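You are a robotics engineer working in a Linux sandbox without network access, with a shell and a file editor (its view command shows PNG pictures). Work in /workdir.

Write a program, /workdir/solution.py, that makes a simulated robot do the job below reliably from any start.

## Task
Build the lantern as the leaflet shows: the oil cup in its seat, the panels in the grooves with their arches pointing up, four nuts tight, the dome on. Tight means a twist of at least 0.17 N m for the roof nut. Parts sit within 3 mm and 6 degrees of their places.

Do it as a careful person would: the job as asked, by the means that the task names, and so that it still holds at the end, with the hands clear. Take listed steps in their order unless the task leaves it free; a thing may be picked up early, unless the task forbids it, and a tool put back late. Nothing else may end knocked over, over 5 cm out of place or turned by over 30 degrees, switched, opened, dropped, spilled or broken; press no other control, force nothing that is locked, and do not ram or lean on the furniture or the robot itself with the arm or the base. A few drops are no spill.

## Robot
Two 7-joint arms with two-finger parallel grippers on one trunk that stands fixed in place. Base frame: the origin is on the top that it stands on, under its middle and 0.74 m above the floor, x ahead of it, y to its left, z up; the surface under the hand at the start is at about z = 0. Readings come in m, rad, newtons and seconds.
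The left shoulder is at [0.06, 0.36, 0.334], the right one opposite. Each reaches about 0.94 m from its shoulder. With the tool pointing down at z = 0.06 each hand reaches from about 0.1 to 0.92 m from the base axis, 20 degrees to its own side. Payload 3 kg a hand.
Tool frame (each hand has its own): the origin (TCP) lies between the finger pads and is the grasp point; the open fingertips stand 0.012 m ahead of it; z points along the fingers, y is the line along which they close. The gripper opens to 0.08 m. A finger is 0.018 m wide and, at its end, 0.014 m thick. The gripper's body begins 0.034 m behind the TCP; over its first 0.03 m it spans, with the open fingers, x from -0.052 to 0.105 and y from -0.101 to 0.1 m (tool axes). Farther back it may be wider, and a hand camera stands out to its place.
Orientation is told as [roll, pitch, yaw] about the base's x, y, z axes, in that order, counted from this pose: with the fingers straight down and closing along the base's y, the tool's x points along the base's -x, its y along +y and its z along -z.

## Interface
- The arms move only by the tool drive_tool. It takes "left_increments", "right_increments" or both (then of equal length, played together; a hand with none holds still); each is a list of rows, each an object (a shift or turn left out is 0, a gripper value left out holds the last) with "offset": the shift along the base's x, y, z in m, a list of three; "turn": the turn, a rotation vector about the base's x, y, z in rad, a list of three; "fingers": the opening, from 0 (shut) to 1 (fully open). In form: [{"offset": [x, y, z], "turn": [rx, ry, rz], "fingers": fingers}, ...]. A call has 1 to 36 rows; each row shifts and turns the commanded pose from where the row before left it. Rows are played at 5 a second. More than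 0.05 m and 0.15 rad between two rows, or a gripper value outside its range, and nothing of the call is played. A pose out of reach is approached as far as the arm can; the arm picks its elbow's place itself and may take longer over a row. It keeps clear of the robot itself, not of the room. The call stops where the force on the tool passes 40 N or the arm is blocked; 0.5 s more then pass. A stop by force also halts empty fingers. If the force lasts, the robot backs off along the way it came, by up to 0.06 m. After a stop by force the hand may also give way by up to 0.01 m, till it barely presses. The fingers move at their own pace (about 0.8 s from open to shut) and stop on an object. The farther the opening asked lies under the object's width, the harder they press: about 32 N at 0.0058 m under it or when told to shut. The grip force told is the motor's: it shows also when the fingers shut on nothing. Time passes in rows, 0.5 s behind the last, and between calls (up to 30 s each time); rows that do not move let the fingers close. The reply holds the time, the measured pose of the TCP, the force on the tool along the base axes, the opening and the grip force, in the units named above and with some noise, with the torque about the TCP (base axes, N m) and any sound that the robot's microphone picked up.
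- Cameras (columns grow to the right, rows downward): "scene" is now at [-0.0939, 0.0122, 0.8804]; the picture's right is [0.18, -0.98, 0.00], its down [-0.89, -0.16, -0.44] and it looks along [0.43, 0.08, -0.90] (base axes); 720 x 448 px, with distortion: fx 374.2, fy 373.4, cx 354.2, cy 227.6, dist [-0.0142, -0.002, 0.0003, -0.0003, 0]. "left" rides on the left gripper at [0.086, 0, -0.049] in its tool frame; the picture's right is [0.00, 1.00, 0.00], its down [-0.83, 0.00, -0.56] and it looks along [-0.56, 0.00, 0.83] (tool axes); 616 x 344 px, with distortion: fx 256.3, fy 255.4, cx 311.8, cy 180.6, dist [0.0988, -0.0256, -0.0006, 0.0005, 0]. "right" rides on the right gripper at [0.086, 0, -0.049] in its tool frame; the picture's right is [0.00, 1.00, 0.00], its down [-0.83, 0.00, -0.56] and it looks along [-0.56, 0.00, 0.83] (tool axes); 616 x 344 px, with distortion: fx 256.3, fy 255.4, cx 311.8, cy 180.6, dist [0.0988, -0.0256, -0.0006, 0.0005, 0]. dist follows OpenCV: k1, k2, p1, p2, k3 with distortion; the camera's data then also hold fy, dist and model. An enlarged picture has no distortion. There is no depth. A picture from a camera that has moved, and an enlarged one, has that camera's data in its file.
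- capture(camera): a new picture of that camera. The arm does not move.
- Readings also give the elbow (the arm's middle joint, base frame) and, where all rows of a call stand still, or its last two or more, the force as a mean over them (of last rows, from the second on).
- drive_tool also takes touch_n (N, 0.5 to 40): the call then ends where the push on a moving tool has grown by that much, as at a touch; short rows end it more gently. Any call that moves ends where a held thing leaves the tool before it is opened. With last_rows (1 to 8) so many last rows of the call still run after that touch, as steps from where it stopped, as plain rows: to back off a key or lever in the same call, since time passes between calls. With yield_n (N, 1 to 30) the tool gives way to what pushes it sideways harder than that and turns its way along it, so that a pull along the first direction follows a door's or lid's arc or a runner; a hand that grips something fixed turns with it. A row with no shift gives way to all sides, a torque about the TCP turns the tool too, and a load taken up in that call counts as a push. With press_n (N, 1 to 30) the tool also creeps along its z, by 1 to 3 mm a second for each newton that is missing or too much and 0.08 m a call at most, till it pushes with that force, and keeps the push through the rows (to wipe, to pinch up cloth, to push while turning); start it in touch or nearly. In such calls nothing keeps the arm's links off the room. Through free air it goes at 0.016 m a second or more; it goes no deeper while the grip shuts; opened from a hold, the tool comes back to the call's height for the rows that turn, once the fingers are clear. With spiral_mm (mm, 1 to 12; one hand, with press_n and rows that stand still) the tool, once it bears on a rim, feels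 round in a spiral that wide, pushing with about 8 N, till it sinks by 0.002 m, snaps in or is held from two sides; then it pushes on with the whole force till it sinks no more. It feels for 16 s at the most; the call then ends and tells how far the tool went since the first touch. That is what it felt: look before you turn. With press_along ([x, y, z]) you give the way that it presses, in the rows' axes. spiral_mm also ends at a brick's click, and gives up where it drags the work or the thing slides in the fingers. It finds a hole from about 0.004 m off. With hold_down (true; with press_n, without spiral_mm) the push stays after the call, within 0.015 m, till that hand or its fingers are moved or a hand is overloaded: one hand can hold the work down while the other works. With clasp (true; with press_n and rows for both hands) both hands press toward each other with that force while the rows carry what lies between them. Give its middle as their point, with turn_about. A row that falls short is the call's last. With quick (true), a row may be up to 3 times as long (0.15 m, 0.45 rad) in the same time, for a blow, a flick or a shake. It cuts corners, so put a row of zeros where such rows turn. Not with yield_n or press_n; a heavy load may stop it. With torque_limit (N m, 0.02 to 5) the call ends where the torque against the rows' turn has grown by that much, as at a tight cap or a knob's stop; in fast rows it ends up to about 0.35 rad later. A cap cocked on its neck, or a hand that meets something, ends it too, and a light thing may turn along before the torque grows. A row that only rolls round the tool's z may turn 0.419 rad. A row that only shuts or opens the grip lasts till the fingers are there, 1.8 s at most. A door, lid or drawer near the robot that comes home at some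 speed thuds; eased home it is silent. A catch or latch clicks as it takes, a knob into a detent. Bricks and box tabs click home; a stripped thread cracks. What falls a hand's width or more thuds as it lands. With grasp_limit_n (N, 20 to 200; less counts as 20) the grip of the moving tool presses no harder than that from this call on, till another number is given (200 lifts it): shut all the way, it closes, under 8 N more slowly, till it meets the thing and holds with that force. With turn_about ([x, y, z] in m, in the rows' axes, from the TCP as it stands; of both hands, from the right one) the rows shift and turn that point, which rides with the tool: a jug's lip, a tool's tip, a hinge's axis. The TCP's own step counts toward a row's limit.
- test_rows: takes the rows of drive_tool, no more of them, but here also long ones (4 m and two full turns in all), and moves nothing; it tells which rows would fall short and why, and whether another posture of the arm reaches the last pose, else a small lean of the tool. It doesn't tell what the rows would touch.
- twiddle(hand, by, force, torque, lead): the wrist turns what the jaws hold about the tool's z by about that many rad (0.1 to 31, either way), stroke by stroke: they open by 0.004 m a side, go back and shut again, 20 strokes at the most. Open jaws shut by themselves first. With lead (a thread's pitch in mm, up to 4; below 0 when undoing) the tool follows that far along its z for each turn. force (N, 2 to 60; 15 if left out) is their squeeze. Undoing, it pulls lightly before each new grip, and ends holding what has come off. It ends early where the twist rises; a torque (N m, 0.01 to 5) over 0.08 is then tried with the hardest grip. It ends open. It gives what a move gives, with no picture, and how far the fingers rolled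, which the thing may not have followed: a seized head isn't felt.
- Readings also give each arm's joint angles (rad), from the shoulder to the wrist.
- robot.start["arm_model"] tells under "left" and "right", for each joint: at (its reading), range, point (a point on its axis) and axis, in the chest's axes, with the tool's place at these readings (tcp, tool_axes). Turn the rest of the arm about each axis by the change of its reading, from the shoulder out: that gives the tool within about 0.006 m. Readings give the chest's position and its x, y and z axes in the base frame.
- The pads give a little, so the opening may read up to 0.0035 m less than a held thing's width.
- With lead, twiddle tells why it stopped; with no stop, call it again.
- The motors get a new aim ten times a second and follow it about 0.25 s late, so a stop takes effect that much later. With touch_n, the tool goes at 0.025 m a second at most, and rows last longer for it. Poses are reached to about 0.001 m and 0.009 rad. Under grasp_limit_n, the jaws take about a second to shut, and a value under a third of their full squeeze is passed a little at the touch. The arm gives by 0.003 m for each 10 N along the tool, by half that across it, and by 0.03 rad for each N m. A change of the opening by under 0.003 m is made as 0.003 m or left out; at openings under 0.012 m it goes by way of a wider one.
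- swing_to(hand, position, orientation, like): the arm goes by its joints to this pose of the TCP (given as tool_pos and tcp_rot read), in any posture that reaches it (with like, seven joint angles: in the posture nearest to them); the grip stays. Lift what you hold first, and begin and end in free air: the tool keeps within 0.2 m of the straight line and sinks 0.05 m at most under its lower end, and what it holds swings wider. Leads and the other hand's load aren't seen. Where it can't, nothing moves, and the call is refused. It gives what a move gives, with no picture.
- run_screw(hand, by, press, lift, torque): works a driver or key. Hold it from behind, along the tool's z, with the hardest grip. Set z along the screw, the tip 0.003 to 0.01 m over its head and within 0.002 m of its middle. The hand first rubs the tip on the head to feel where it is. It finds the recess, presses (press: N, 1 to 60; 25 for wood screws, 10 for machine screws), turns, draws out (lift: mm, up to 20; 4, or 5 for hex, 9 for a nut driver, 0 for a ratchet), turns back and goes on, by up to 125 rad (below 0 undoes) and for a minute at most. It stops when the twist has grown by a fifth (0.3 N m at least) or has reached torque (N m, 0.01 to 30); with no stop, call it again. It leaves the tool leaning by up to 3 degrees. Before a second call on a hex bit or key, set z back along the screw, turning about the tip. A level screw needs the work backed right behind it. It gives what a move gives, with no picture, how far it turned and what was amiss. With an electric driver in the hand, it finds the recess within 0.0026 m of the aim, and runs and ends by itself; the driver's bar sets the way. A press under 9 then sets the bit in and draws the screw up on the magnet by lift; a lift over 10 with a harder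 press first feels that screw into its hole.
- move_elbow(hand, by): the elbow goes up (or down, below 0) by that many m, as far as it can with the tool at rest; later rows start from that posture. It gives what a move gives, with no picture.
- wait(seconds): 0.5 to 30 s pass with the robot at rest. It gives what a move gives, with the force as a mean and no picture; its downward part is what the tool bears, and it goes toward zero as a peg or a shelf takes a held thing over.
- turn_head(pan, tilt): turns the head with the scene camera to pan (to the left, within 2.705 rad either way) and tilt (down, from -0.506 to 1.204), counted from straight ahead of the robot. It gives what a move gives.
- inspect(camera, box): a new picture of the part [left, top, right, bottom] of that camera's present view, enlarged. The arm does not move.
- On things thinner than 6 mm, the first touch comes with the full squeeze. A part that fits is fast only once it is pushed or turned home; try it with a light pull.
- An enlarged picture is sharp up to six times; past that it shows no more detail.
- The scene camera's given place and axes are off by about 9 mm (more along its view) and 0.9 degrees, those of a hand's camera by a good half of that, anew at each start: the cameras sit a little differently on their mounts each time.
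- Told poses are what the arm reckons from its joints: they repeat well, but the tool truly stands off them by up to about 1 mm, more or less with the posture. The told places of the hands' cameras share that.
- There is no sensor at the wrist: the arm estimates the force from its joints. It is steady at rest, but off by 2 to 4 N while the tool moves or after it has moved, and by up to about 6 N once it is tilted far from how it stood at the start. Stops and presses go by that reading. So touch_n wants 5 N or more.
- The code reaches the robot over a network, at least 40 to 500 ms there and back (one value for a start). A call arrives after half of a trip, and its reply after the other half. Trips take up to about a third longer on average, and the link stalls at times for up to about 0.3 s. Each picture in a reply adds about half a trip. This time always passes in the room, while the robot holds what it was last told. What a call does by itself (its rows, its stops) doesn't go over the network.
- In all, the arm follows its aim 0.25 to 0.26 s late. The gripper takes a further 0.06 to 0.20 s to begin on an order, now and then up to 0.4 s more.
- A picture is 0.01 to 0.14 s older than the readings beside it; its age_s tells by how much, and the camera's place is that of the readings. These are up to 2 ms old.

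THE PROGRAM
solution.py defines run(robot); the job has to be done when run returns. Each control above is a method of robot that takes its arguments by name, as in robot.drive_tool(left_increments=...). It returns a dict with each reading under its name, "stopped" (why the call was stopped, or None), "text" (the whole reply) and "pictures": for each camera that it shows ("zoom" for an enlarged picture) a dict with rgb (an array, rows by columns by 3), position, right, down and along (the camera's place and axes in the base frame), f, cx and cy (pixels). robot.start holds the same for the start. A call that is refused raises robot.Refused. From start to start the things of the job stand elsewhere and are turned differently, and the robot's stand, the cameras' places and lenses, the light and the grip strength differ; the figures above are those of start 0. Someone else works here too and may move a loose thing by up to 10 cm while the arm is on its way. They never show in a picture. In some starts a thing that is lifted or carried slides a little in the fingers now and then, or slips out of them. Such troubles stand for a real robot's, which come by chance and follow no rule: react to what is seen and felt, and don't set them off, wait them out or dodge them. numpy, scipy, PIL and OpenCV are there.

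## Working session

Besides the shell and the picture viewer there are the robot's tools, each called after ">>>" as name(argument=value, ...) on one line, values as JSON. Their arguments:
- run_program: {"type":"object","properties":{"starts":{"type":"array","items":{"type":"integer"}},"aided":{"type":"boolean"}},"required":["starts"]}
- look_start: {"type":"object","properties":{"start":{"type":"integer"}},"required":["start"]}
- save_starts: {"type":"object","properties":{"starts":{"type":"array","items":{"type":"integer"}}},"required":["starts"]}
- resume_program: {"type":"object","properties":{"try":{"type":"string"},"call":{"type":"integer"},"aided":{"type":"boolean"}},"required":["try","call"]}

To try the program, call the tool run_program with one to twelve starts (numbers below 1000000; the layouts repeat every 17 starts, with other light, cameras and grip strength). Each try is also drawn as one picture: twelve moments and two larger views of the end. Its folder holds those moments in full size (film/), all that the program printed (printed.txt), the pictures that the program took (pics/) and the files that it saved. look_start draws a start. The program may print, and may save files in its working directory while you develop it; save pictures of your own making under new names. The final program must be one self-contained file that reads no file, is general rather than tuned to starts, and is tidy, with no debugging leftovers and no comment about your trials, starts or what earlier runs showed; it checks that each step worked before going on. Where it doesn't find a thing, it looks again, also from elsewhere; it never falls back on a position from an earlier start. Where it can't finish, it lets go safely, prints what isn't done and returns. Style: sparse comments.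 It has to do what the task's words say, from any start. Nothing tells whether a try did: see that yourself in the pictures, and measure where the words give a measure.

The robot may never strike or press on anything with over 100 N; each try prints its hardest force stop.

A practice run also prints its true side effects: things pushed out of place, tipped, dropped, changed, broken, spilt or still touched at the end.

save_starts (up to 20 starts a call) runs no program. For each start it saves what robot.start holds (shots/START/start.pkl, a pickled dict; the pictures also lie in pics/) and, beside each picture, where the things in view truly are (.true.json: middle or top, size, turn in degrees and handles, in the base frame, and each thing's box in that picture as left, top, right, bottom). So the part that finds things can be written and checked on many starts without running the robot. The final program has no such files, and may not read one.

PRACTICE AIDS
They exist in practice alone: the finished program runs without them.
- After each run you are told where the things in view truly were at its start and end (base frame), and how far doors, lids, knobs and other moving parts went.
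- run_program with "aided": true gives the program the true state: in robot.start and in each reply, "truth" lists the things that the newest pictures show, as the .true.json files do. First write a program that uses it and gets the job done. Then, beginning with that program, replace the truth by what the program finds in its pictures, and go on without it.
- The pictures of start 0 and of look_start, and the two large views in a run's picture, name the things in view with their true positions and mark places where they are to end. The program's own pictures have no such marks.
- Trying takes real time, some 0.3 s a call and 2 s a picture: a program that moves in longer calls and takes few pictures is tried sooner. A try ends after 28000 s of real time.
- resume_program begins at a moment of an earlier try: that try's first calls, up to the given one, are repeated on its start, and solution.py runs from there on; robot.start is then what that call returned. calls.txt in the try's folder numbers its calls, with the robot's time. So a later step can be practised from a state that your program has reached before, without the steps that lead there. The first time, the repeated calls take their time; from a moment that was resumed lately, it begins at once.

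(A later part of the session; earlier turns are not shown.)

>>> run_program(starts=[200,201,202,203,204,205,206,207,208,209,210,211])

```text
start 200: the program ran to its end; ended at 1153 s after 493 calls; force stops 0; side effects: none; picture: runs/056_start200/film.png
truly, at the start (base frame, m): lantern base middle [0.359, 0.181, 0.009], turned -32.0 degrees; oil cup middle [0.479, 0.23, 0.013], turned 138.0 degrees; lantern roof middle [0.364, -0.06, 0.009], turned 153.0 degrees; grooved post middle [0.283, 0.5, 0.064], turned -85.0 degrees; pierced panel middle [0.507, 0.423, 0.052], turned -67.0 degrees; grooved post middle [0.287, 0.448, 0.064], turned -85.0 degrees; pierced panel middle [0.544, 0.438, 0.052], turned -67.0 degrees; grooved post middle [0.291, 0.396, 0.064], turned -85.0 degrees; pierced panel middle [0.581, 0.454, 0.052], turned -67.0 degrees; grooved post middle [0.295, 0.344, 0.064], turned -85.0 degrees; pierced panel middle [0.618, 0.469, 0.052], turned -67.0 degrees; lantern dome middle [0.425, -0.213, 0.039], turned -88.0 degrees; roof nut middle [0.17, 0.121, 0.012], turned 11.0 degrees; roof nut middle [0.164, -0.047, 0.012], turned 74.0 degrees; roof nut middle [0.564, 0.21, 0.012], turned -165.0 degrees; roof nut middle [0.241, 0.2, 0.012], turned 162.0 degrees
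truly, at the end (base frame, m): lantern base middle [0.359, 0.181, 0.009], turned -32.0 degrees; oil cup middle [0.415, 0.014, 0.013], turned 40.0 degrees; lantern roof middle [0.364, -0.06, 0.009], turned 153.0 degrees; grooved post middle [0.283, 0.5, 0.064], turned -85.0 degrees; pierced panel middle [0.507, 0.423, 0.052], turned -67.0 degrees; grooved post middle [0.287, 0.448, 0.064], turned -85.0 degrees; pierced panel middle [0.544, 0.438, 0.052], turned -67.0 degrees; grooved post middle [0.291, 0.396, 0.064], turned -85.0 degrees; pierced panel middle [0.581, 0.454, 0.052], turned -67.0 degrees; grooved post middle [0.295, 0.344, 0.064], turned -85.0 degrees; pierced panel middle [0.618, 0.469, 0.052], turned -67.0 degrees; lantern dome middle [0.425, -0.213, 0.039], turned -88.0 degrees; roof nut middle [0.58, 0.119, 0.017], turned 120.0 degrees; roof nut middle [0.221, -0.04, 0.017], turned 60.0 degrees; roof nut middle [0.499, 0.079, 0.017], turned -30.0 degrees; roof nut middle [0.26, 0.04, 0.017], turned 0.0 degrees
trouble: stopped (right hand): the held thing left the tool; the commanded pose is now the measured one
not finished: the cup could not be mounted
not done: a cup is not in its place
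not done: a post is not in its place
not done: a post is not in its place
not done: a post is not in its place
not done: a post is not in its place
not done: a panel is not in its place
not done: a panel is not in its place
not done: a panel is not in its place
not done: a panel is not in its place
not done: a roof is not in its place
not done: a nut is not in its place
not done: a nut is not in its place
not done: a nut is not in its place
not done: a nut is not in its place
not done: a dome is not in its place

start 201: the program ran to its end; ended at 1700 s after 744 calls; force stops 0; side effects: none; picture: runs/056_start201/film.png
truly, at the start (base frame, m): lantern base middle [0.183, -0.181, 0.009], turned -144.0 degrees; oil cup middle [0.434, -0.272, 0.013], turned 2.0 degrees; lantern roof middle [0.479, -0.1, 0.009], turned -152.0 degrees; grooved post middle [0.142, 0.188, 0.064], turned -78.0 degrees; pierced panel middle [0.486, 0.052, 0.052], turned -90.0 degrees; grooved post middle [0.153, 0.137, 0.064], turned -78.0 degrees; pierced panel middle [0.526, 0.052, 0.052], turned -90.0 degrees; grooved post middle [0.164, 0.086, 0.064], turned -78.0 degrees; pierced panel middle [0.566, 0.052, 0.052], turned -90.0 degrees; grooved post middle [0.175, 0.036, 0.064], turned -78.0 degrees; pierced panel middle [0.606, 0.051, 0.052], turned -90.0 degrees; lantern dome middle [0.478, -0.358, 0.039], turned 13.0 degrees; roof nut middle [0.641, -0.202, 0.012], turned 175.0 degrees; roof nut middle [0.354, -0.248, 0.012], turned 54.0 degrees; roof nut middle [0.343, -0.165, 0.012], turned 12.0 degrees; roof nut middle [0.334, -0.51, 0.012], turned 137.0 degrees
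truly, at the end (base frame, m): lantern base middle [0.279, -0.1, 0.009], turned -153.0 degrees; lantern roof middle [0.279, -0.099, 0.114], turned -62.0 degrees; grooved post middle [0.262, -0.155, 0.06], turned 24.0 degrees; grooved post middle [0.224, -0.082, 0.06], turned -65.0 degrees; pierced panel middle [0.298, -0.136, 0.059], turned -152.0 degrees; grooved post middle [0.297, -0.045, 0.06], turned -156.0 degrees; pierced panel middle [0.26, -0.063, 0.059], turned -152.0 degrees; grooved post middle [0.335, -0.117, 0.06], turned 114.0 degrees; pierced panel middle [0.243, -0.119, 0.059], turned 118.0 degrees; lantern dome middle [0.279, -0.099, 0.155], turned -20.0 degrees; roof nut middle [0.262, -0.155, 0.125], turned -144.0 degrees; roof nut middle [0.224, -0.082, 0.125], turned 27.0 degrees; roof nut middle [0.297, -0.045, 0.125], turned -27.0 degrees; roof nut middle [0.335, -0.117, 0.125], turned 38.0 degrees
trouble: the nut is not where it was

start 202: the program ran to its end; ended at 1613 s after 729 calls; force stops 0; side effects: none; picture: runs/056_start202/film.png
truly, at the start (base frame, m): lantern base middle [0.293, 0.132, 0.009], turned 10.0 degrees; oil cup middle [0.248, -0.086, 0.013], turned 48.0 degrees; lantern roof middle [0.435, -0.057, 0.009], turned 77.0 degrees; grooved post middle [0.273, 0.396, 0.064], turned -101.0 degrees; pierced panel middle [0.461, 0.39, 0.052], turned -98.0 degrees; grooved post middle [0.263, 0.345, 0.064], turned -101.0 degrees; pierced panel middle [0.501, 0.384, 0.052], turned -98.0 degrees; grooved post middle [0.253, 0.294, 0.064], turned -101.0 degrees; pierced panel middle [0.541, 0.379, 0.052], turned -98.0 degrees; grooved post middle [0.243, 0.243, 0.064], turned -101.0 degrees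; pierced panel middle [0.58, 0.373, 0.052], turned -98.0 degrees; lantern dome middle [0.415, -0.308, 0.039], turned 165.0 degrees; roof nut middle [0.329, -0.168, 0.012], turned 11.0 degrees; roof nut middle [0.399, -0.205, 0.012], turned -77.0 degrees; roof nut middle [0.433, 0.16, 0.012], turned 38.0 degrees; roof nut middle [0.474, -0.234, 0.012], turned 74.0 degrees
truly, at the end (base frame, m): lantern base middle [0.289, 0.133, 0.009], turned 10.0 degrees; oil cup middle [0.29, 0.133, 0.026], turned -18.0 degrees; lantern roof middle [0.289, 0.133, 0.114], turned -80.0 degrees; grooved post middle [0.337, 0.099, 0.06], turned 96.0 degrees; pierced panel middle [0.296, 0.092, 0.059], turned -170.0 degrees; grooved post middle [0.323, 0.18, 0.06], turned -174.0 degrees; pierced panel middle [0.33, 0.139, 0.059], turned 100.0 degrees; grooved post middle [0.242, 0.166, 0.06], turned -84.0 degrees; pierced panel middle [0.249, 0.126, 0.059], turned 100.0 degrees; grooved post middle [0.256, 0.085, 0.06], turned 6.0 degrees; pierced panel middle [0.283, 0.173, 0.059], turned 10.0 degrees; lantern dome middle [0.289, 0.133, 0.155], turned 175.0 degrees; roof nut middle [0.323, 0.18, 0.125], turned 2.0 degrees; roof nut middle [0.242, 0.166, 0.125], turned -95.0 degrees; roof nut middle [0.336, 0.099, 0.125], turned 15.0 degrees; roof nut middle [0.256, 0.086, 0.125], turned 6.0 degrees
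trouble: the nut is not where it was

start 203: the program ran to its end; ended at 1937 s after 1003 calls; force stops 0; side effects: none; picture: runs/056_start203/film.png
truly, at the start (base frame, m): lantern base middle [0.353, 0.045, 0.009], turned 124.0 degrees; oil cup middle [0.407, -0.168, 0.013], turned -78.0 degrees; lantern roof middle [0.538, -0.058, 0.009], turned 65.0 degrees; pierced panel middle [0.329, 0.231, 0.052], turned -108.0 degrees; grooved post middle [0.232, 0.37, 0.064], turned -98.0 degrees; pierced panel middle [0.367, 0.219, 0.052], turned -108.0 degrees; grooved post middle [0.225, 0.318, 0.064], turned -98.0 degrees; pierced panel middle [0.406, 0.207, 0.052], turned -108.0 degrees; grooved post middle [0.218, 0.267, 0.064], turned -98.0 degrees; pierced panel middle [0.444, 0.194, 0.052], turned -108.0 degrees; lantern dome middle [0.288, -0.184, 0.039], turned 146.0 degrees; roof nut middle [0.214, 0.012, 0.012], turned -11.0 degrees; roof nut middle [0.215, -0.039, 0.012], turned 172.0 degrees; roof nut middle [0.261, -0.349, 0.012], turned 117.0 degrees; roof nut middle [0.384, -0.225, 0.012], turned 160.0 degrees; post rack middle [0.229, 0.344, 0.008], turned -98.0 degrees
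truly, at the end (base frame, m): lantern base middle [0.352, 0.046, 0.009], turned 125.0 degrees; lantern roof middle [0.352, 0.045, 0.114], turned 35.0 degrees; grooved post middle [0.363, 0.103, 0.06], turned -149.0 degrees; pierced panel middle [0.319, 0.022, 0.059], turned -54.0 degrees; grooved post middle [0.409, 0.035, 0.06], turned 122.0 degrees; pierced panel middle [0.376, 0.012, 0.059], turned 36.0 degrees; grooved post middle [0.295, 0.056, 0.06], turned -59.0 degrees; pierced panel middle [0.329, 0.079, 0.059], turned -144.0 degrees; grooved post middle [0.342, -0.011, 0.06], turned 32.0 degrees; pierced panel middle [0.386, 0.069, 0.059], turned -55.0 degrees; lantern dome middle [0.352, 0.045, 0.155], turned -148.0 degrees; roof nut middle [0.342, -0.011, 0.126], turned -134.0 degrees; roof nut middle [0.363, 0.103, 0.125], turned -17.0 degrees; roof nut middle [0.409, 0.035, 0.125], turned 11.0 degrees; roof nut middle [0.295, 0.056, 0.126], turned 52.0 degrees
trouble: stopped in row 2 (left hand): the held thing left the tool; the commanded pose is now the measured one
trouble: the nut is not where it was
trouble: stopped (left hand): the held thing left the tool; the commanded pose is now the measured one
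trouble: the post stands off the place that was planned for
trouble: stopped in row 1 (right hand): the held thing left the tool; the commanded pose is now the measured one
trouble: stopped in row 2 (left hand): the held thing left the tool; the commanded pose is now the measured one

start 204: the program ran to its end; ended at 635 s after 413 calls; force stops 0; side effects: none; picture: runs/056_start204/film.png
truly, at the start (base frame, m): lantern base middle [0.436, 0.186, 0.009], turned 117.0 degrees; oil cup middle [0.473, -0.128, 0.013], turned -3.0 degrees; lantern roof middle [0.437, 0.024, 0.009], turned -157.0 degrees; pierced panel middle [0.318, 0.419, 0.052], turned -90.0 degrees; grooved post middle [0.252, 0.346, 0.064], turned -89.0 degrees; pierced panel middle [0.358, 0.419, 0.052], turned -90.0 degrees; grooved post middle [0.252, 0.294, 0.064], turned -89.0 degrees; pierced panel middle [0.398, 0.419, 0.052], turned -90.0 degrees; grooved post middle [0.253, 0.242, 0.064], turned -89.0 degrees; pierced panel middle [0.438, 0.42, 0.052], turned -90.0 degrees; lantern dome middle [0.366, -0.313, 0.039], turned 72.0 degrees; roof nut middle [0.26, -0.088, 0.012], turned -47.0 degrees; roof nut middle [0.474, -0.229, 0.012], turned -112.0 degrees; roof nut middle [0.173, -0.201, 0.012], turned 14.0 degrees; roof nut middle [0.239, 0.006, 0.012], turned -176.0 degrees; panel rack middle [0.377, 0.419, 0.011], turned -90.0 degrees
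truly, at the end (base frame, m): lantern base middle [0.436, 0.186, 0.009], turned 117.0 degrees; oil cup middle [0.436, 0.187, 0.026], turned -140.0 degrees; lantern roof middle [0.437, 0.024, 0.009], turned -157.0 degrees; grooved post middle [0.381, 0.203, 0.06], turned -63.0 degrees; pierced panel middle [0.319, 0.419, 0.052], turned -90.0 degrees; grooved post middle [0.491, 0.168, 0.06], turned 117.0 degrees; pierced panel middle [0.359, 0.419, 0.052], turned -90.0 degrees; grooved post middle [0.454, 0.242, 0.06], turned -153.0 degrees; pierced panel middle [0.418, 0.223, 0.059], turned -152.0 degrees; grooved post middle [0.418, 0.131, 0.06], turned 27.0 degrees; pierced panel middle [0.473, 0.205, 0.059], turned 117.0 degrees; lantern dome middle [0.366, -0.313, 0.039], turned 72.0 degrees; roof nut middle [0.283, -0.079, 0.017], turned 61.0 degrees; roof nut middle [0.3, 0.1, 0.017], turned 29.0 degrees; roof nut middle [0.362, -0.12, 0.017], turned -29.0 degrees; roof nut middle [0.262, 0.02, 0.017], turned 0.0 degrees
trouble: no hand can bring the post to its place
trouble: no hand can bring the post to its place
trouble: no hand can bring the post to its place
trouble: no hand can bring the post to its place
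trouble: no hand can bring the post to its place
trouble: no hand can bring the post to its place
trouble: no hand can bring the post to its place
trouble: no hand can bring the post to its place
trouble: no hand can bring the post to its place
trouble: no hand can bring the post to its place
trouble: no hand can bring the post to its place
trouble: no hand can bring the post to its place
not finished: too many troubles in one step
not done: a post is not in its place
not done: a post is not in its place
not done: a post is not in its place
not done: a post is not in its place
not done: a panel is not in its place
not done: a panel is not in its place
not done: a roof is not in its place
not done: a nut is not in its place
not done: a nut is not in its place
not done: a nut is not in its place
not done: a nut is not in its place
not done: a dome is not in its place

start 205: the program ran to its end; ended at 1989 s after 942 calls; force stops 0; side effects: none; picture: runs/056_start205/film.png
truly, at the start (base frame, m): lantern base middle [0.611, 0.323, 0.009], turned -41.0 degrees; oil cup middle [0.39, 0.227, 0.013], turned 31.0 degrees; lantern roof middle [0.424, 0.047, 0.009], turned -91.0 degrees; pierced panel middle [0.325, 0.388, 0.052], turned -58.0 degrees; pierced panel middle [0.359, 0.409, 0.052], turned -58.0 degrees; pierced panel middle [0.393, 0.43, 0.052], turned -58.0 degrees; pierced panel middle [0.427, 0.451, 0.052], turned -58.0 degrees; lantern dome middle [0.5, 0.173, 0.039], turned -172.0 degrees; roof nut middle [0.46, -0.103, 0.012], turned -175.0 degrees; roof nut middle [0.274, 0.168, 0.012], turned 99.0 degrees; roof nut middle [0.22, 0.192, 0.012], turned 13.0 degrees; roof nut middle [0.087, 0.101, 0.012], turned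 -175.0 degrees; panel rack middle [0.374, 0.419, 0.011], turned -58.0 degrees; lantern leaflet middle [0.622, -0.238, 0.133], turned -92.0 degrees
truly, at the end (base frame, m): lantern base middle [0.549, 0.294, 0.009], turned -39.0 degrees; oil cup middle [0.549, 0.294, 0.026], turned 7.0 degrees; lantern roof middle [0.549, 0.295, 0.114], turned 51.0 degrees; grooved post middle [0.543, 0.352, 0.06], turned -133.0 degrees; pierced panel middle [0.581, 0.269, 0.059], turned -129.0 degrees; grooved post middle [0.606, 0.3, 0.06], turned 138.0 degrees; pierced panel middle [0.517, 0.32, 0.059], turned -128.0 degrees; grooved post middle [0.555, 0.237, 0.06], turned 47.0 degrees; pierced panel middle [0.523, 0.262, 0.059], turned -38.0 degrees; grooved post middle [0.491, 0.288, 0.06], turned -43.0 degrees; pierced panel middle [0.575, 0.326, 0.059], turned -38.0 degrees; lantern dome middle [0.548, 0.294, 0.155], turned -166.0 degrees; roof nut middle [0.606, 0.3, 0.126], turned -111.0 degrees; roof nut middle [0.555, 0.237, 0.125], turned 32.0 degrees; roof nut middle [0.543, 0.352, 0.125], turned 108.0 degrees; roof nut middle [0.491, 0.288, 0.125], turned 84.0 degrees
trouble: stopped in row 1 (right hand): the held thing left the tool; the commanded pose is now the measured one
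trouble: stopped in row 4 (left hand): the held thing left the tool; the commanded pose is now the measured one
trouble: stopped (left hand): the held thing left the tool; the commanded pose is now the measured one
trouble: the post has its grooves on other sides than was planned for

start 206: the program ran to its end; ended at 1690 s after 758 calls; force stops 0; side effects: none; picture: runs/056_start206/film.png
truly, at the start (base frame, m): lantern base middle [0.37, 0.021, 0.009], turned -120.0 degrees; oil cup middle [0.232, 0.004, 0.013], turned -139.0 degrees; lantern roof middle [0.147, -0.131, 0.009], turned 147.0 degrees; grooved post middle [0.207, 0.276, 0.064], turned -87.0 degrees; pierced panel middle [0.399, 0.226, 0.052], turned -101.0 degrees; grooved post middle [0.21, 0.224, 0.064], turned -87.0 degrees; pierced panel middle [0.438, 0.219, 0.052], turned -101.0 degrees; grooved post middle [0.213, 0.172, 0.064], turned -87.0 degrees; pierced panel middle [0.478, 0.211, 0.052], turned -101.0 degrees; grooved post middle [0.215, 0.12, 0.064], turned -87.0 degrees; pierced panel middle [0.517, 0.203, 0.052], turned -101.0 degrees; lantern dome middle [0.261, -0.355, 0.039], turned 115.0 degrees; roof nut middle [0.439, -0.155, 0.012], turned -175.0 degrees; roof nut middle [0.375, -0.227, 0.012], turned 148.0 degrees; roof nut middle [0.25, -0.445, 0.012], turned -139.0 degrees; roof nut middle [0.259, -0.171, 0.012], turned -44.0 degrees
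truly, at the end (base frame, m): lantern base middle [0.37, 0.022, 0.009], turned -119.0 degrees; lantern roof middle [0.37, 0.022, 0.114], turned 152.0 degrees; grooved post middle [0.315, 0.005, 0.06], turned -32.0 degrees; pierced panel middle [0.35, -0.014, 0.059], turned -27.0 degrees; grooved post middle [0.425, 0.038, 0.06], turned 148.0 degrees; pierced panel middle [0.334, 0.042, 0.059], turned -118.0 degrees; grooved post middle [0.353, 0.078, 0.06], turned -123.0 degrees; pierced panel middle [0.406, 0.003, 0.059], turned -118.0 degrees; grooved post middle [0.386, -0.033, 0.06], turned 58.0 degrees; pierced panel middle [0.389, 0.058, 0.059], turned 152.0 degrees; lantern dome middle [0.37, 0.022, 0.155], turned 132.0 degrees; roof nut middle [0.315, 0.005, 0.126], turned 119.0 degrees; roof nut middle [0.386, -0.033, 0.126], turned 108.0 degrees; roof nut middle [0.425, 0.038, 0.125], turned -141.0 degrees; roof nut middle [0.353, 0.078, 0.125], turned -3.0 degrees
trouble: the nut is not where it was

start 207: the program ran to its end; ended at 1386 s after 685 calls; force stops 0; side effects: none; picture: runs/056_start207/film.png
truly, at the start (base frame, m): lantern base middle [0.314, 0.006, 0.009], turned 80.0 degrees; oil cup middle [0.253, -0.341, 0.013], turned 7.0 degrees; lantern roof middle [0.534, -0.056, 0.009], turned -90.0 degrees; grooved post middle [0.231, 0.311, 0.064], turned -112.0 degrees; pierced panel middle [0.302, 0.27, 0.052], turned -91.0 degrees; grooved post middle [0.211, 0.262, 0.064], turned -112.0 degrees; pierced panel middle [0.342, 0.27, 0.052], turned -91.0 degrees; grooved post middle [0.192, 0.214, 0.064], turned -112.0 degrees; pierced panel middle [0.382, 0.269, 0.052], turned -91.0 degrees; grooved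 post middle [0.172, 0.166, 0.064], turned -112.0 degrees; pierced panel middle [0.422, 0.269, 0.052], turned -91.0 degrees; lantern dome middle [0.439, -0.507, 0.039], turned 62.0 degrees; roof nut middle [0.472, -0.418, 0.012], turned -160.0 degrees; roof nut middle [0.271, -0.201, 0.012], turned 26.0 degrees; roof nut middle [0.397, -0.161, 0.012], turned 119.0 degrees; roof nut middle [0.358, -0.229, 0.012], turned 151.0 degrees
truly, at the end (base frame, m): lantern base middle [0.314, 0.006, 0.009], turned 79.0 degrees; lantern roof middle [0.314, 0.006, 0.114], turned -100.0 degrees; grooved post middle [0.281, 0.054, 0.06], turned -105.0 degrees; pierced panel middle [0.307, -0.034, 0.059], turned -11.0 degrees; grooved post middle [0.362, 0.039, 0.06], turned 166.0 degrees; pierced panel middle [0.274, 0.014, 0.059], turned -100.0 degrees; grooved post middle [0.346, -0.042, 0.06], turned 76.0 degrees; grooved post middle [0.266, -0.026, 0.06], turned -11.0 degrees; lantern dome middle [0.313, 0.006, 0.155], turned 127.0 degrees; roof nut middle [0.362, 0.039, 0.125], turned -30.0 degrees; roof nut middle [0.346, -0.042, 0.125], turned 118.0 degrees; roof nut middle [0.267, -0.026, 0.126], turned -167.0 degrees; roof nut middle [0.281, 0.054, 0.126], turned 47.0 degrees
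trouble: the nut is not where it was

start 208: the program ran to its end; ended at 1579 s after 744 calls; force stops 0; side effects: none; picture: runs/056_start208/film.png
truly, at the start (base frame, m): lantern base middle [0.302, 0.08, 0.009], turned -31.0 degrees; oil cup middle [0.405, -0.207, 0.013], turned 143.0 degrees; lantern roof middle [0.333, -0.1, 0.009], turned -173.0 degrees; grooved post middle [0.264, 0.371, 0.064], turned -114.0 degrees; pierced panel middle [0.466, 0.288, 0.052], turned -104.0 degrees; grooved post middle [0.243, 0.323, 0.064], turned -114.0 degrees; pierced panel middle [0.505, 0.279, 0.052], turned -104.0 degrees; grooved post middle [0.223, 0.275, 0.064], turned -114.0 degrees; pierced panel middle [0.544, 0.269, 0.052], turned -104.0 degrees; grooved post middle [0.202, 0.228, 0.064], turned -114.0 degrees; pierced panel middle [0.583, 0.26, 0.052], turned -104.0 degrees; lantern dome middle [0.533, 0.002, 0.039], turned -57.0 degrees; roof nut middle [0.322, -0.227, 0.012], turned 19.0 degrees; roof nut middle [0.402, -0.391, 0.012], turned -52.0 degrees; roof nut middle [0.232, -0.091, 0.012], turned 19.0 degrees; roof nut middle [0.179, 0.044, 0.012], turned -130.0 degrees
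truly, at the end (base frame, m): lantern base middle [0.302, 0.08, 0.009], turned -31.0 degrees; lantern roof middle [0.302, 0.08, 0.114], turned -120.0 degrees; grooved post middle [0.287, 0.136, 0.06], turned -124.0 degrees; pierced panel middle [0.266, 0.1, 0.059], turned 60.0 degrees; grooved post middle [0.246, 0.065, 0.06], turned -34.0 degrees; pierced panel middle [0.323, 0.115, 0.059], turned 150.0 degrees; grooved post middle [0.316, 0.024, 0.06], turned 57.0 degrees; pierced panel middle [0.281, 0.045, 0.059], turned -30.0 degrees; grooved post middle [0.358, 0.094, 0.06], turned 146.0 degrees; pierced panel middle [0.337, 0.059, 0.059], turned 60.0 degrees; lantern dome middle [0.302, 0.079, 0.155], turned 153.0 degrees; roof nut middle [0.246, 0.065, 0.126], turned -5.0 degrees; roof nut middle [0.287, 0.136, 0.125], turned 146.0 degrees; roof nut middle [0.357, 0.094, 0.125], turned 116.0 degrees; roof nut middle [0.316, 0.024, 0.126], turned -116.0 degrees

start 209: the program ran to its end; ended at 1987 s after 906 calls; force stops 0; side effects: none; picture: runs/056_start209/film.png
truly, at the start (base frame, m): lantern base middle [0.376, -0.107, 0.009], turned 178.0 degrees; oil cup middle [0.197, -0.096, 0.013], turned -85.0 degrees; lantern roof middle [0.548, -0.047, 0.009], turned -95.0 degrees; grooved post middle [0.242, 0.28, 0.064], turned -119.0 degrees; pierced panel middle [0.471, 0.125, 0.052], turned -74.0 degrees; grooved post middle [0.216, 0.234, 0.064], turned -119.0 degrees; pierced panel middle [0.509, 0.136, 0.052], turned -74.0 degrees; grooved post middle [0.191, 0.189, 0.064], turned -119.0 degrees; pierced panel middle [0.547, 0.147, 0.052], turned -74.0 degrees; grooved post middle [0.166, 0.143, 0.064], turned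 -119.0 degrees; pierced panel middle [0.586, 0.159, 0.052], turned -74.0 degrees; lantern dome middle [0.305, -0.319, 0.039], turned 112.0 degrees; roof nut middle [0.254, -0.408, 0.012], turned -40.0 degrees; roof nut middle [0.456, -0.311, 0.012], turned 172.0 degrees; roof nut middle [0.248, -0.173, 0.012], turned -165.0 degrees; roof nut middle [0.3, -0.204, 0.012], turned 79.0 degrees
truly, at the end (base frame, m): lantern base middle [0.376, -0.107, 0.009], turned 178.0 degrees; lantern roof middle [0.376, -0.107, 0.114], turned 178.0 degrees; pierced panel middle [0.374, -0.148, 0.059], turned -2.0 degrees; grooved post middle [0.336, -0.064, 0.06], turned -96.0 degrees; pierced panel middle [0.334, -0.105, 0.059], turned -91.0 degrees; grooved post middle [0.415, -0.149, 0.06], turned 85.0 degrees; pierced panel middle [0.377, -0.066, 0.059], turned 179.0 degrees; grooved post middle [0.333, -0.146, 0.06], turned -6.0 degrees; pierced panel middle [0.416, -0.108, 0.059], turned -91.0 degrees; lantern dome middle [0.375, -0.107, 0.155], turned -131.0 degrees; roof nut middle [0.415, -0.149, 0.125], turned 148.0 degrees; roof nut middle [0.336, -0.064, 0.125], turned 142.0 degrees; roof nut middle [0.418, -0.067, 0.125], turned 36.0 degrees; roof nut middle [0.333, -0.146, 0.125], turned -53.0 degrees
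trouble: stopped in row 2 (right hand): the held thing left the tool; the commanded pose is now the measured one
trouble: stopped in row 2 (left hand): the held thing left the tool; the commanded pose is now the measured one
trouble: stopped (left hand): the held thing left the tool; the commanded pose is now the measured one

start 210: the program ran to its end; ended at 1670 s after 792 calls; force stops 0; side effects: none; picture: runs/056_start210/film.png
truly, at the start (base frame, m): lantern base middle [0.467, 0.321, 0.009], turned 147.0 degrees; oil cup middle [0.407, -0.131, 0.013], turned 87.0 degrees; lantern roof middle [0.351, 0.092, 0.009], turned -42.0 degrees; pierced panel middle [0.317, 0.542, 0.052], turned -117.0 degrees; pierced panel middle [0.353, 0.524, 0.052], turned -117.0 degrees; grooved post middle [0.222, 0.584, 0.064], turned -78.0 degrees; pierced panel middle [0.388, 0.506, 0.052], turned -117.0 degrees; pierced panel middle [0.424, 0.488, 0.052], turned -117.0 degrees; lantern dome middle [0.147, 0.161, 0.039], turned -93.0 degrees; roof nut middle [0.31, 0.256, 0.012], turned -145.0 degrees; roof nut middle [0.524, 0.147, 0.012], turned 39.0 degrees; roof nut middle [0.168, 0.273, 0.012], turned 17.0 degrees; roof nut middle [0.201, 0.09, 0.012], turned 125.0 degrees; panel rack middle [0.369, 0.516, 0.011], turned -117.0 degrees; lantern leaflet middle [0.573, -0.124, 0.133], turned -88.0 degrees
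truly, at the end (base frame, m): lantern base middle [0.464, 0.318, 0.009], turned 144.0 degrees; oil cup middle [0.463, 0.318, 0.026], turned -60.0 degrees; lantern roof middle [0.463, 0.317, 0.114], turned -36.0 degrees; grooved post middle [0.455, 0.375, 0.06], turned -130.0 degrees; pierced panel middle [0.431, 0.342, 0.059], turned -126.0 degrees; grooved post middle [0.521, 0.326, 0.06], turned 140.0 degrees; pierced panel middle [0.497, 0.293, 0.059], turned -126.0 degrees; grooved post middle [0.472, 0.261, 0.06], turned 52.0 degrees; pierced panel middle [0.439, 0.284, 0.059], turned 144.0 degrees; grooved post middle [0.406, 0.309, 0.06], turned -40.0 degrees; pierced panel middle [0.488, 0.351, 0.059], turned 144.0 degrees; lantern dome middle [0.463, 0.317, 0.155], turned 156.0 degrees; roof nut middle [0.406, 0.309, 0.125], turned 102.0 degrees; roof nut middle [0.521, 0.326, 0.125], turned -178.0 degrees; roof nut middle [0.472, 0.261, 0.125], turned -128.0 degrees; roof nut middle [0.455, 0.375, 0.125], turned 151.0 degrees

start 211: the program ran to its end; ended at 1569 s after 772 calls; force stops 0; side effects: none; picture: runs/056_start211/film.png
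truly, at the start (base frame, m): lantern base middle [0.402, -0.268, 0.009], turned -106.0 degrees; oil cup middle [0.463, -0.407, 0.013], turned -37.0 degrees; lantern roof middle [0.43, 0.043, 0.009], turned -112.0 degrees; grooved post middle [0.289, 0.308, 0.064], turned -106.0 degrees; pierced panel middle [0.42, 0.242, 0.052], turned -73.0 degrees; grooved post middle [0.274, 0.258, 0.064], turned -106.0 degrees; pierced panel middle [0.458, 0.254, 0.052], turned -73.0 degrees; grooved post middle [0.26, 0.208, 0.064], turned -106.0 degrees; pierced panel middle [0.497, 0.266, 0.052], turned -73.0 degrees; grooved post middle [0.246, 0.158, 0.064], turned -106.0 degrees; pierced panel middle [0.535, 0.277, 0.052], turned -73.0 degrees; lantern dome middle [0.295, -0.407, 0.039], turned -87.0 degrees; roof nut middle [0.288, -0.306, 0.012], turned 149.0 degrees; roof nut middle [0.381, -0.141, 0.012], turned -82.0 degrees; roof nut middle [0.17, -0.241, 0.012], turned -80.0 degrees; roof nut middle [0.235, -0.174, 0.012], turned 89.0 degrees
truly, at the end (base frame, m): lantern base middle [0.401, -0.269, 0.009], turned -106.0 degrees; lantern roof middle [0.401, -0.269, 0.114], turned -106.0 degrees; grooved post middle [0.452, -0.241, 0.06], turned 160.0 degrees; grooved post middle [0.43, -0.32, 0.06], turned 71.0 degrees; grooved post middle [0.374, -0.218, 0.06], turned -111.0 degrees; pierced panel middle [0.362, -0.257, 0.059], turned -105.0 degrees; grooved post middle [0.351, -0.297, 0.06], turned -20.0 degrees; pierced panel middle [0.39, -0.309, 0.059], turned -16.0 degrees; lantern dome middle [0.401, -0.269, 0.155], turned -59.0 degrees; roof nut middle [0.351, -0.297, 0.125], turned -52.0 degrees; roof nut middle [0.43, -0.32, 0.126], turned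 117.0 degrees; roof nut middle [0.452, -0.242, 0.126], turned -77.0 degrees; roof nut middle [0.373, -0.218, 0.125], turned -96.0 degrees
trouble: stopped (left hand): the held thing left the tool; the commanded pose is now the measured one
```

```bash
cd /workdir; ls runs/056_start200 ; ls runs/056_start200/pics | grep png | tail -60 | tr '\n' ' '; head -3 runs/056_start200/calls.txt | cut -c1-200; awk '{print $1,$2,$3,$4,$5}' runs/056_start200/calls.txt | sed -n '150,260p' | cut -c1-40 | paste - - - - | cut -c1-170
```

```text
calls.txt
film
film.png
pics
printed.txt
solution.py
302_zoom.png 304_zoom.png 306_zoom.png 318_zoom.png 321_zoom.png 324_zoom.png 327_zoom.png 329_zoom.png 331_zoom.png 333_zoom.png 335_zoom.png 338_zoom.png 347_zoom.png 352_zoom.png 364_zoom.png 367_zoom.png 370_zoom.png 372_zoom.png 374_zoom.png 376_zoom.png 378_zoom.png 391_zoom.png 394_zoom.png 397_zoom.png 399_zoom.png 401_zoom.png 404_zoom.png 406_zoom.png 418_zoom.png 421_zoom.png 424_zoom.png 426_zoom.png 428_zoom.png 430_zoom.png 432_zoom.png 444_zoom.png 447_zoom.png 450_zoom.png 452_zoom.png 455_zoom.png 457_zoom.png 460_zoom.png 462_zoom.png 464_zoom.png 475_zoom.png 481_zoom.png 493_zoom.png 496_zoom.png 499_zoom.png 501_zoom.png 505_zoom.png 507_zoom.png 509_zoom.png 520_zoom.png 524_zoom.png 527_zoom.png 529_zoom.png 531_zoom.png 533_zoom.png 535_zoom.png 1 1.4 s drive_tool
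2 2.9 s swing_to
3 5.6 s swing_to
150 249.3 s swing_to 	151 249.5 s inspect 	152 252.6 s swing_to 	153 252.9 s inspect 
154 255.8 s swing_to 	155 258.3 s swing_to 	156 258.5 s inspect 	157 261.8 s swing_to 
158 262.0 s inspect 	159 265.3 s swing_to 	160 265.5 s inspect 	161 290.3 s swing_to 
162 292.9 s swing_to 	163 295.9 s swing_to 	164 297.5 s drive_tool 	165 301.0 s drive_tool 
166 305.8 s drive_tool 	167 306.9 s drive_tool 	168 308.6 s drive_tool 	169 310.3 s drive_tool 
170 312.0 s drive_tool 	171 314.3 s swing_to 	172 314.5 s inspect 	173 315.6 s swing_to 
174 320.0 s swing_to 	175 320.2 s inspect 	176 321.3 s swing_to 	177 324.3 s swing_to 
178 324.4 s inspect 	179 327.6 s swing_to 	180 327.8 s inspect 	181 330.9 s swing_to 
182 333.7 s swing_to 	183 333.9 s inspect 	184 337.2 s swing_to 	185 337.4 s inspect 
186 340.8 s swing_to 	187 341.0 s inspect 	188 367.7 s swing_to 	189 369.7 s swing_to 
190 372.7 s swing_to 	191 374.3 s drive_tool 	192 377.4 s drive_tool 	193 382.1 s drive_tool 
194 383.7 s drive_tool 	195 385.4 s drive_tool 	196 387.1 s drive_tool 	197 388.0 s drive_tool 
198 390.7 s swing_to 	199 390.9 s inspect 	200 392.0 s swing_to 	201 396.4 s swing_to 
202 396.6 s inspect 	203 397.7 s swing_to 	204 400.7 s swing_to 	205 400.9 s inspect 
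206 404.1 s swing_to 	207 404.3 s inspect 	208 407.0 s swing_to 	209 409.8 s swing_to 
210 410.0 s inspect 	211 413.9 s swing_to 	212 414.1 s inspect 	213 417.5 s swing_to 
214 417.8 s inspect 	215 442.2 s swing_to 	216 444.3 s swing_to 	217 446.1 s swing_to 
218 447.8 s swing_to 	219 449.4 s drive_tool 	220 452.5 s drive_tool 	221 457.2 s drive_tool 
222 458.8 s drive_tool 	223 460.6 s drive_tool 	224 462.1 s drive_tool 	225 463.0 s drive_tool 
226 466.4 s swing_to 	227 466.7 s inspect 	228 467.8 s swing_to 	229 472.2 s swing_to 
230 472.4 s inspect 	231 473.6 s swing_to 	232 476.6 s swing_to 	233 476.9 s inspect 
234 480.0 s swing_to 	235 480.3 s inspect 	236 485.6 s swing_to 	237 485.8 s inspect 
238 488.8 s swing_to 	239 489.0 s inspect 	240 494.1 s swing_to 	241 494.2 s inspect 
242 519.6 s swing_to 	243 521.2 s drive_tool 	244 524.3 s drive_tool 	245 529.0 s drive_tool 
246 530.1 s drive_tool 	247 531.9 s drive_tool 	248 533.4 s drive_tool 	249 534.2 s drive_tool 
250 536.6 s swing_to 	251 538.9 s swing_to 	252 539.1 s inspect 	253 540.3 s swing_to 
254 543.4 s swing_to 	255 543.5 s inspect 	256 544.7 s swing_to 	257 547.7 s swing_to 
258 547.9 s inspect 	259 551.0 s swing_to 	260 551.3 s inspect 	
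```

View /workdir/runs/056_start200/film.png

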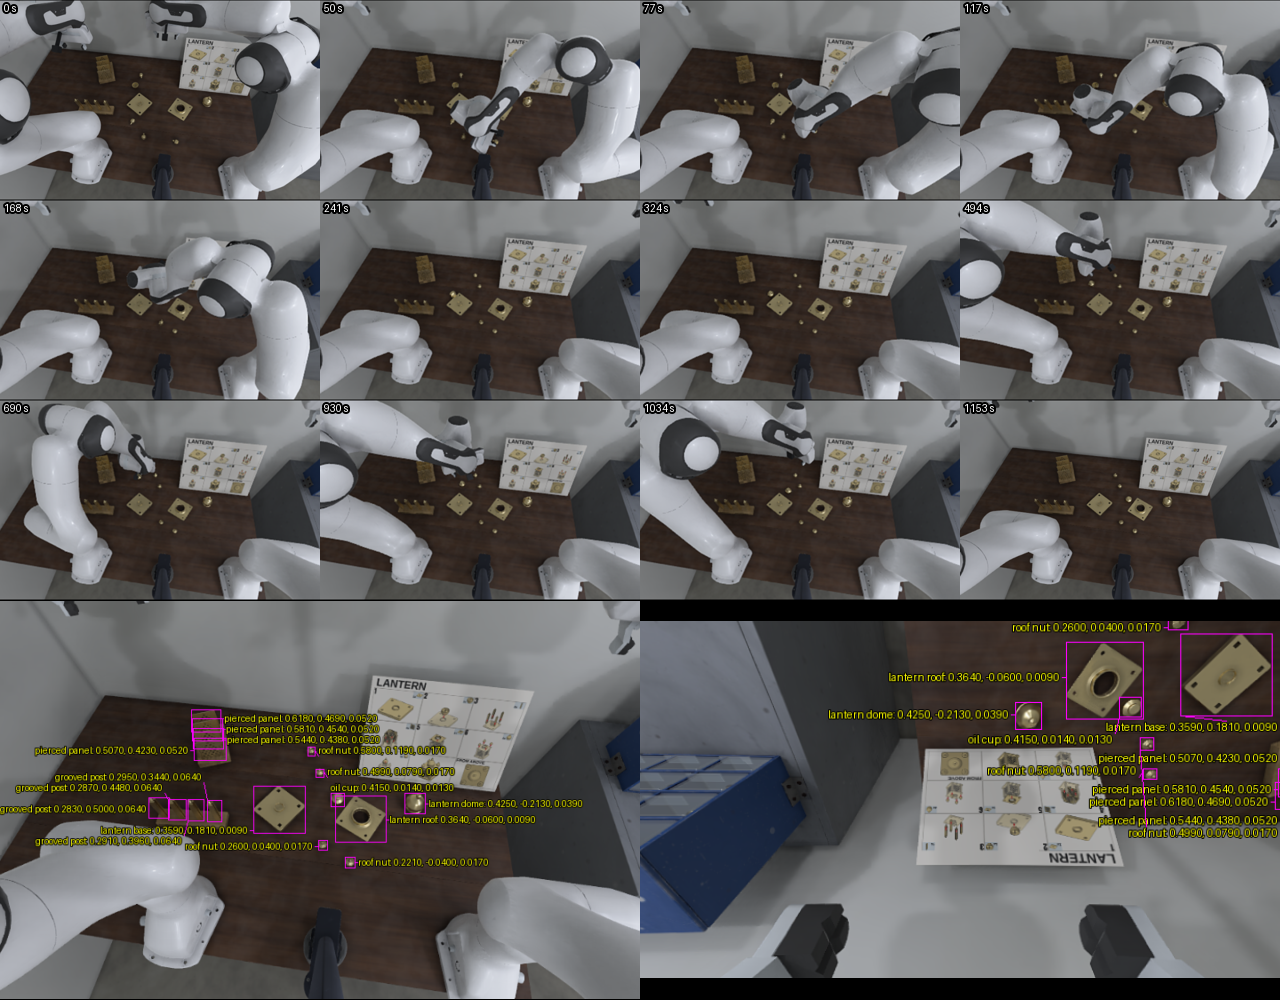

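```bash
cd /workdir && wc -l src/*.py solution.py && ls runs | tail -15 && cat runs/056_start200/printed.txt | head -40 && echo ---- && cat runs/056_start204/printed.txt | head -30
```

```text
    69 src/a_math.py
   218 src/b_shapes.py
   400 src/c_vision.py
   304 src/d_arm.py
   159 src/e_cell.py
   414 src/f_job.py
   535 src/g_job.py
  2090 solution.py
  4189 total
053_start123
054_start113
055_start113
056_start200
056_start201
056_start202
056_start203
056_start204
056_start205
056_start206
056_start207
056_start208
056_start209
056_start210
056_start211
trouble: stopped (right hand): the held thing left the tool; the commanded pose is now the measured one
not finished: the cup could not be mounted
not done: a cup is not in its place
not done: a post is not in its place
not done: a post is not in its place
not done: a post is not in its place
not done: a post is not in its place
not done: a panel is not in its place
not done: a panel is not in its place
not done: a panel is not in its place
not done: a panel is not in its place
not done: a roof is not in its place
not done: a nut is not in its place
not done: a nut is not in its place
not done: a nut is not in its place
not done: a nut is not in its place
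not done: a dome is not in its place
----
trouble: no hand can bring the post to its place
trouble: no hand can bring the post to its place
trouble: no hand can bring the post to its place
trouble: no hand can bring the post to its place
trouble: no hand can bring the post to its place
trouble: no hand can bring the post to its place
trouble: no hand can bring the post to its place
trouble: no hand can bring the post to its place
trouble: no hand can bring the post to its place
trouble: no hand can bring the post to its place
trouble: no hand can bring the post to its place
trouble: no hand can bring the post to its place
not finished: too many troubles in one step
not done: a post is not in its place
not done: a post is not in its place
not done: a post is not in its place
not done: a post is not in its place
not done: a panel is not in its place
not done: a panel is not in its place
not done: a roof is not in its place
not done: a nut is not in its place
not done: a nut is not in its place
not done: a nut is not in its place
not done: a nut is not in its place
not done: a dome is not in its place
```

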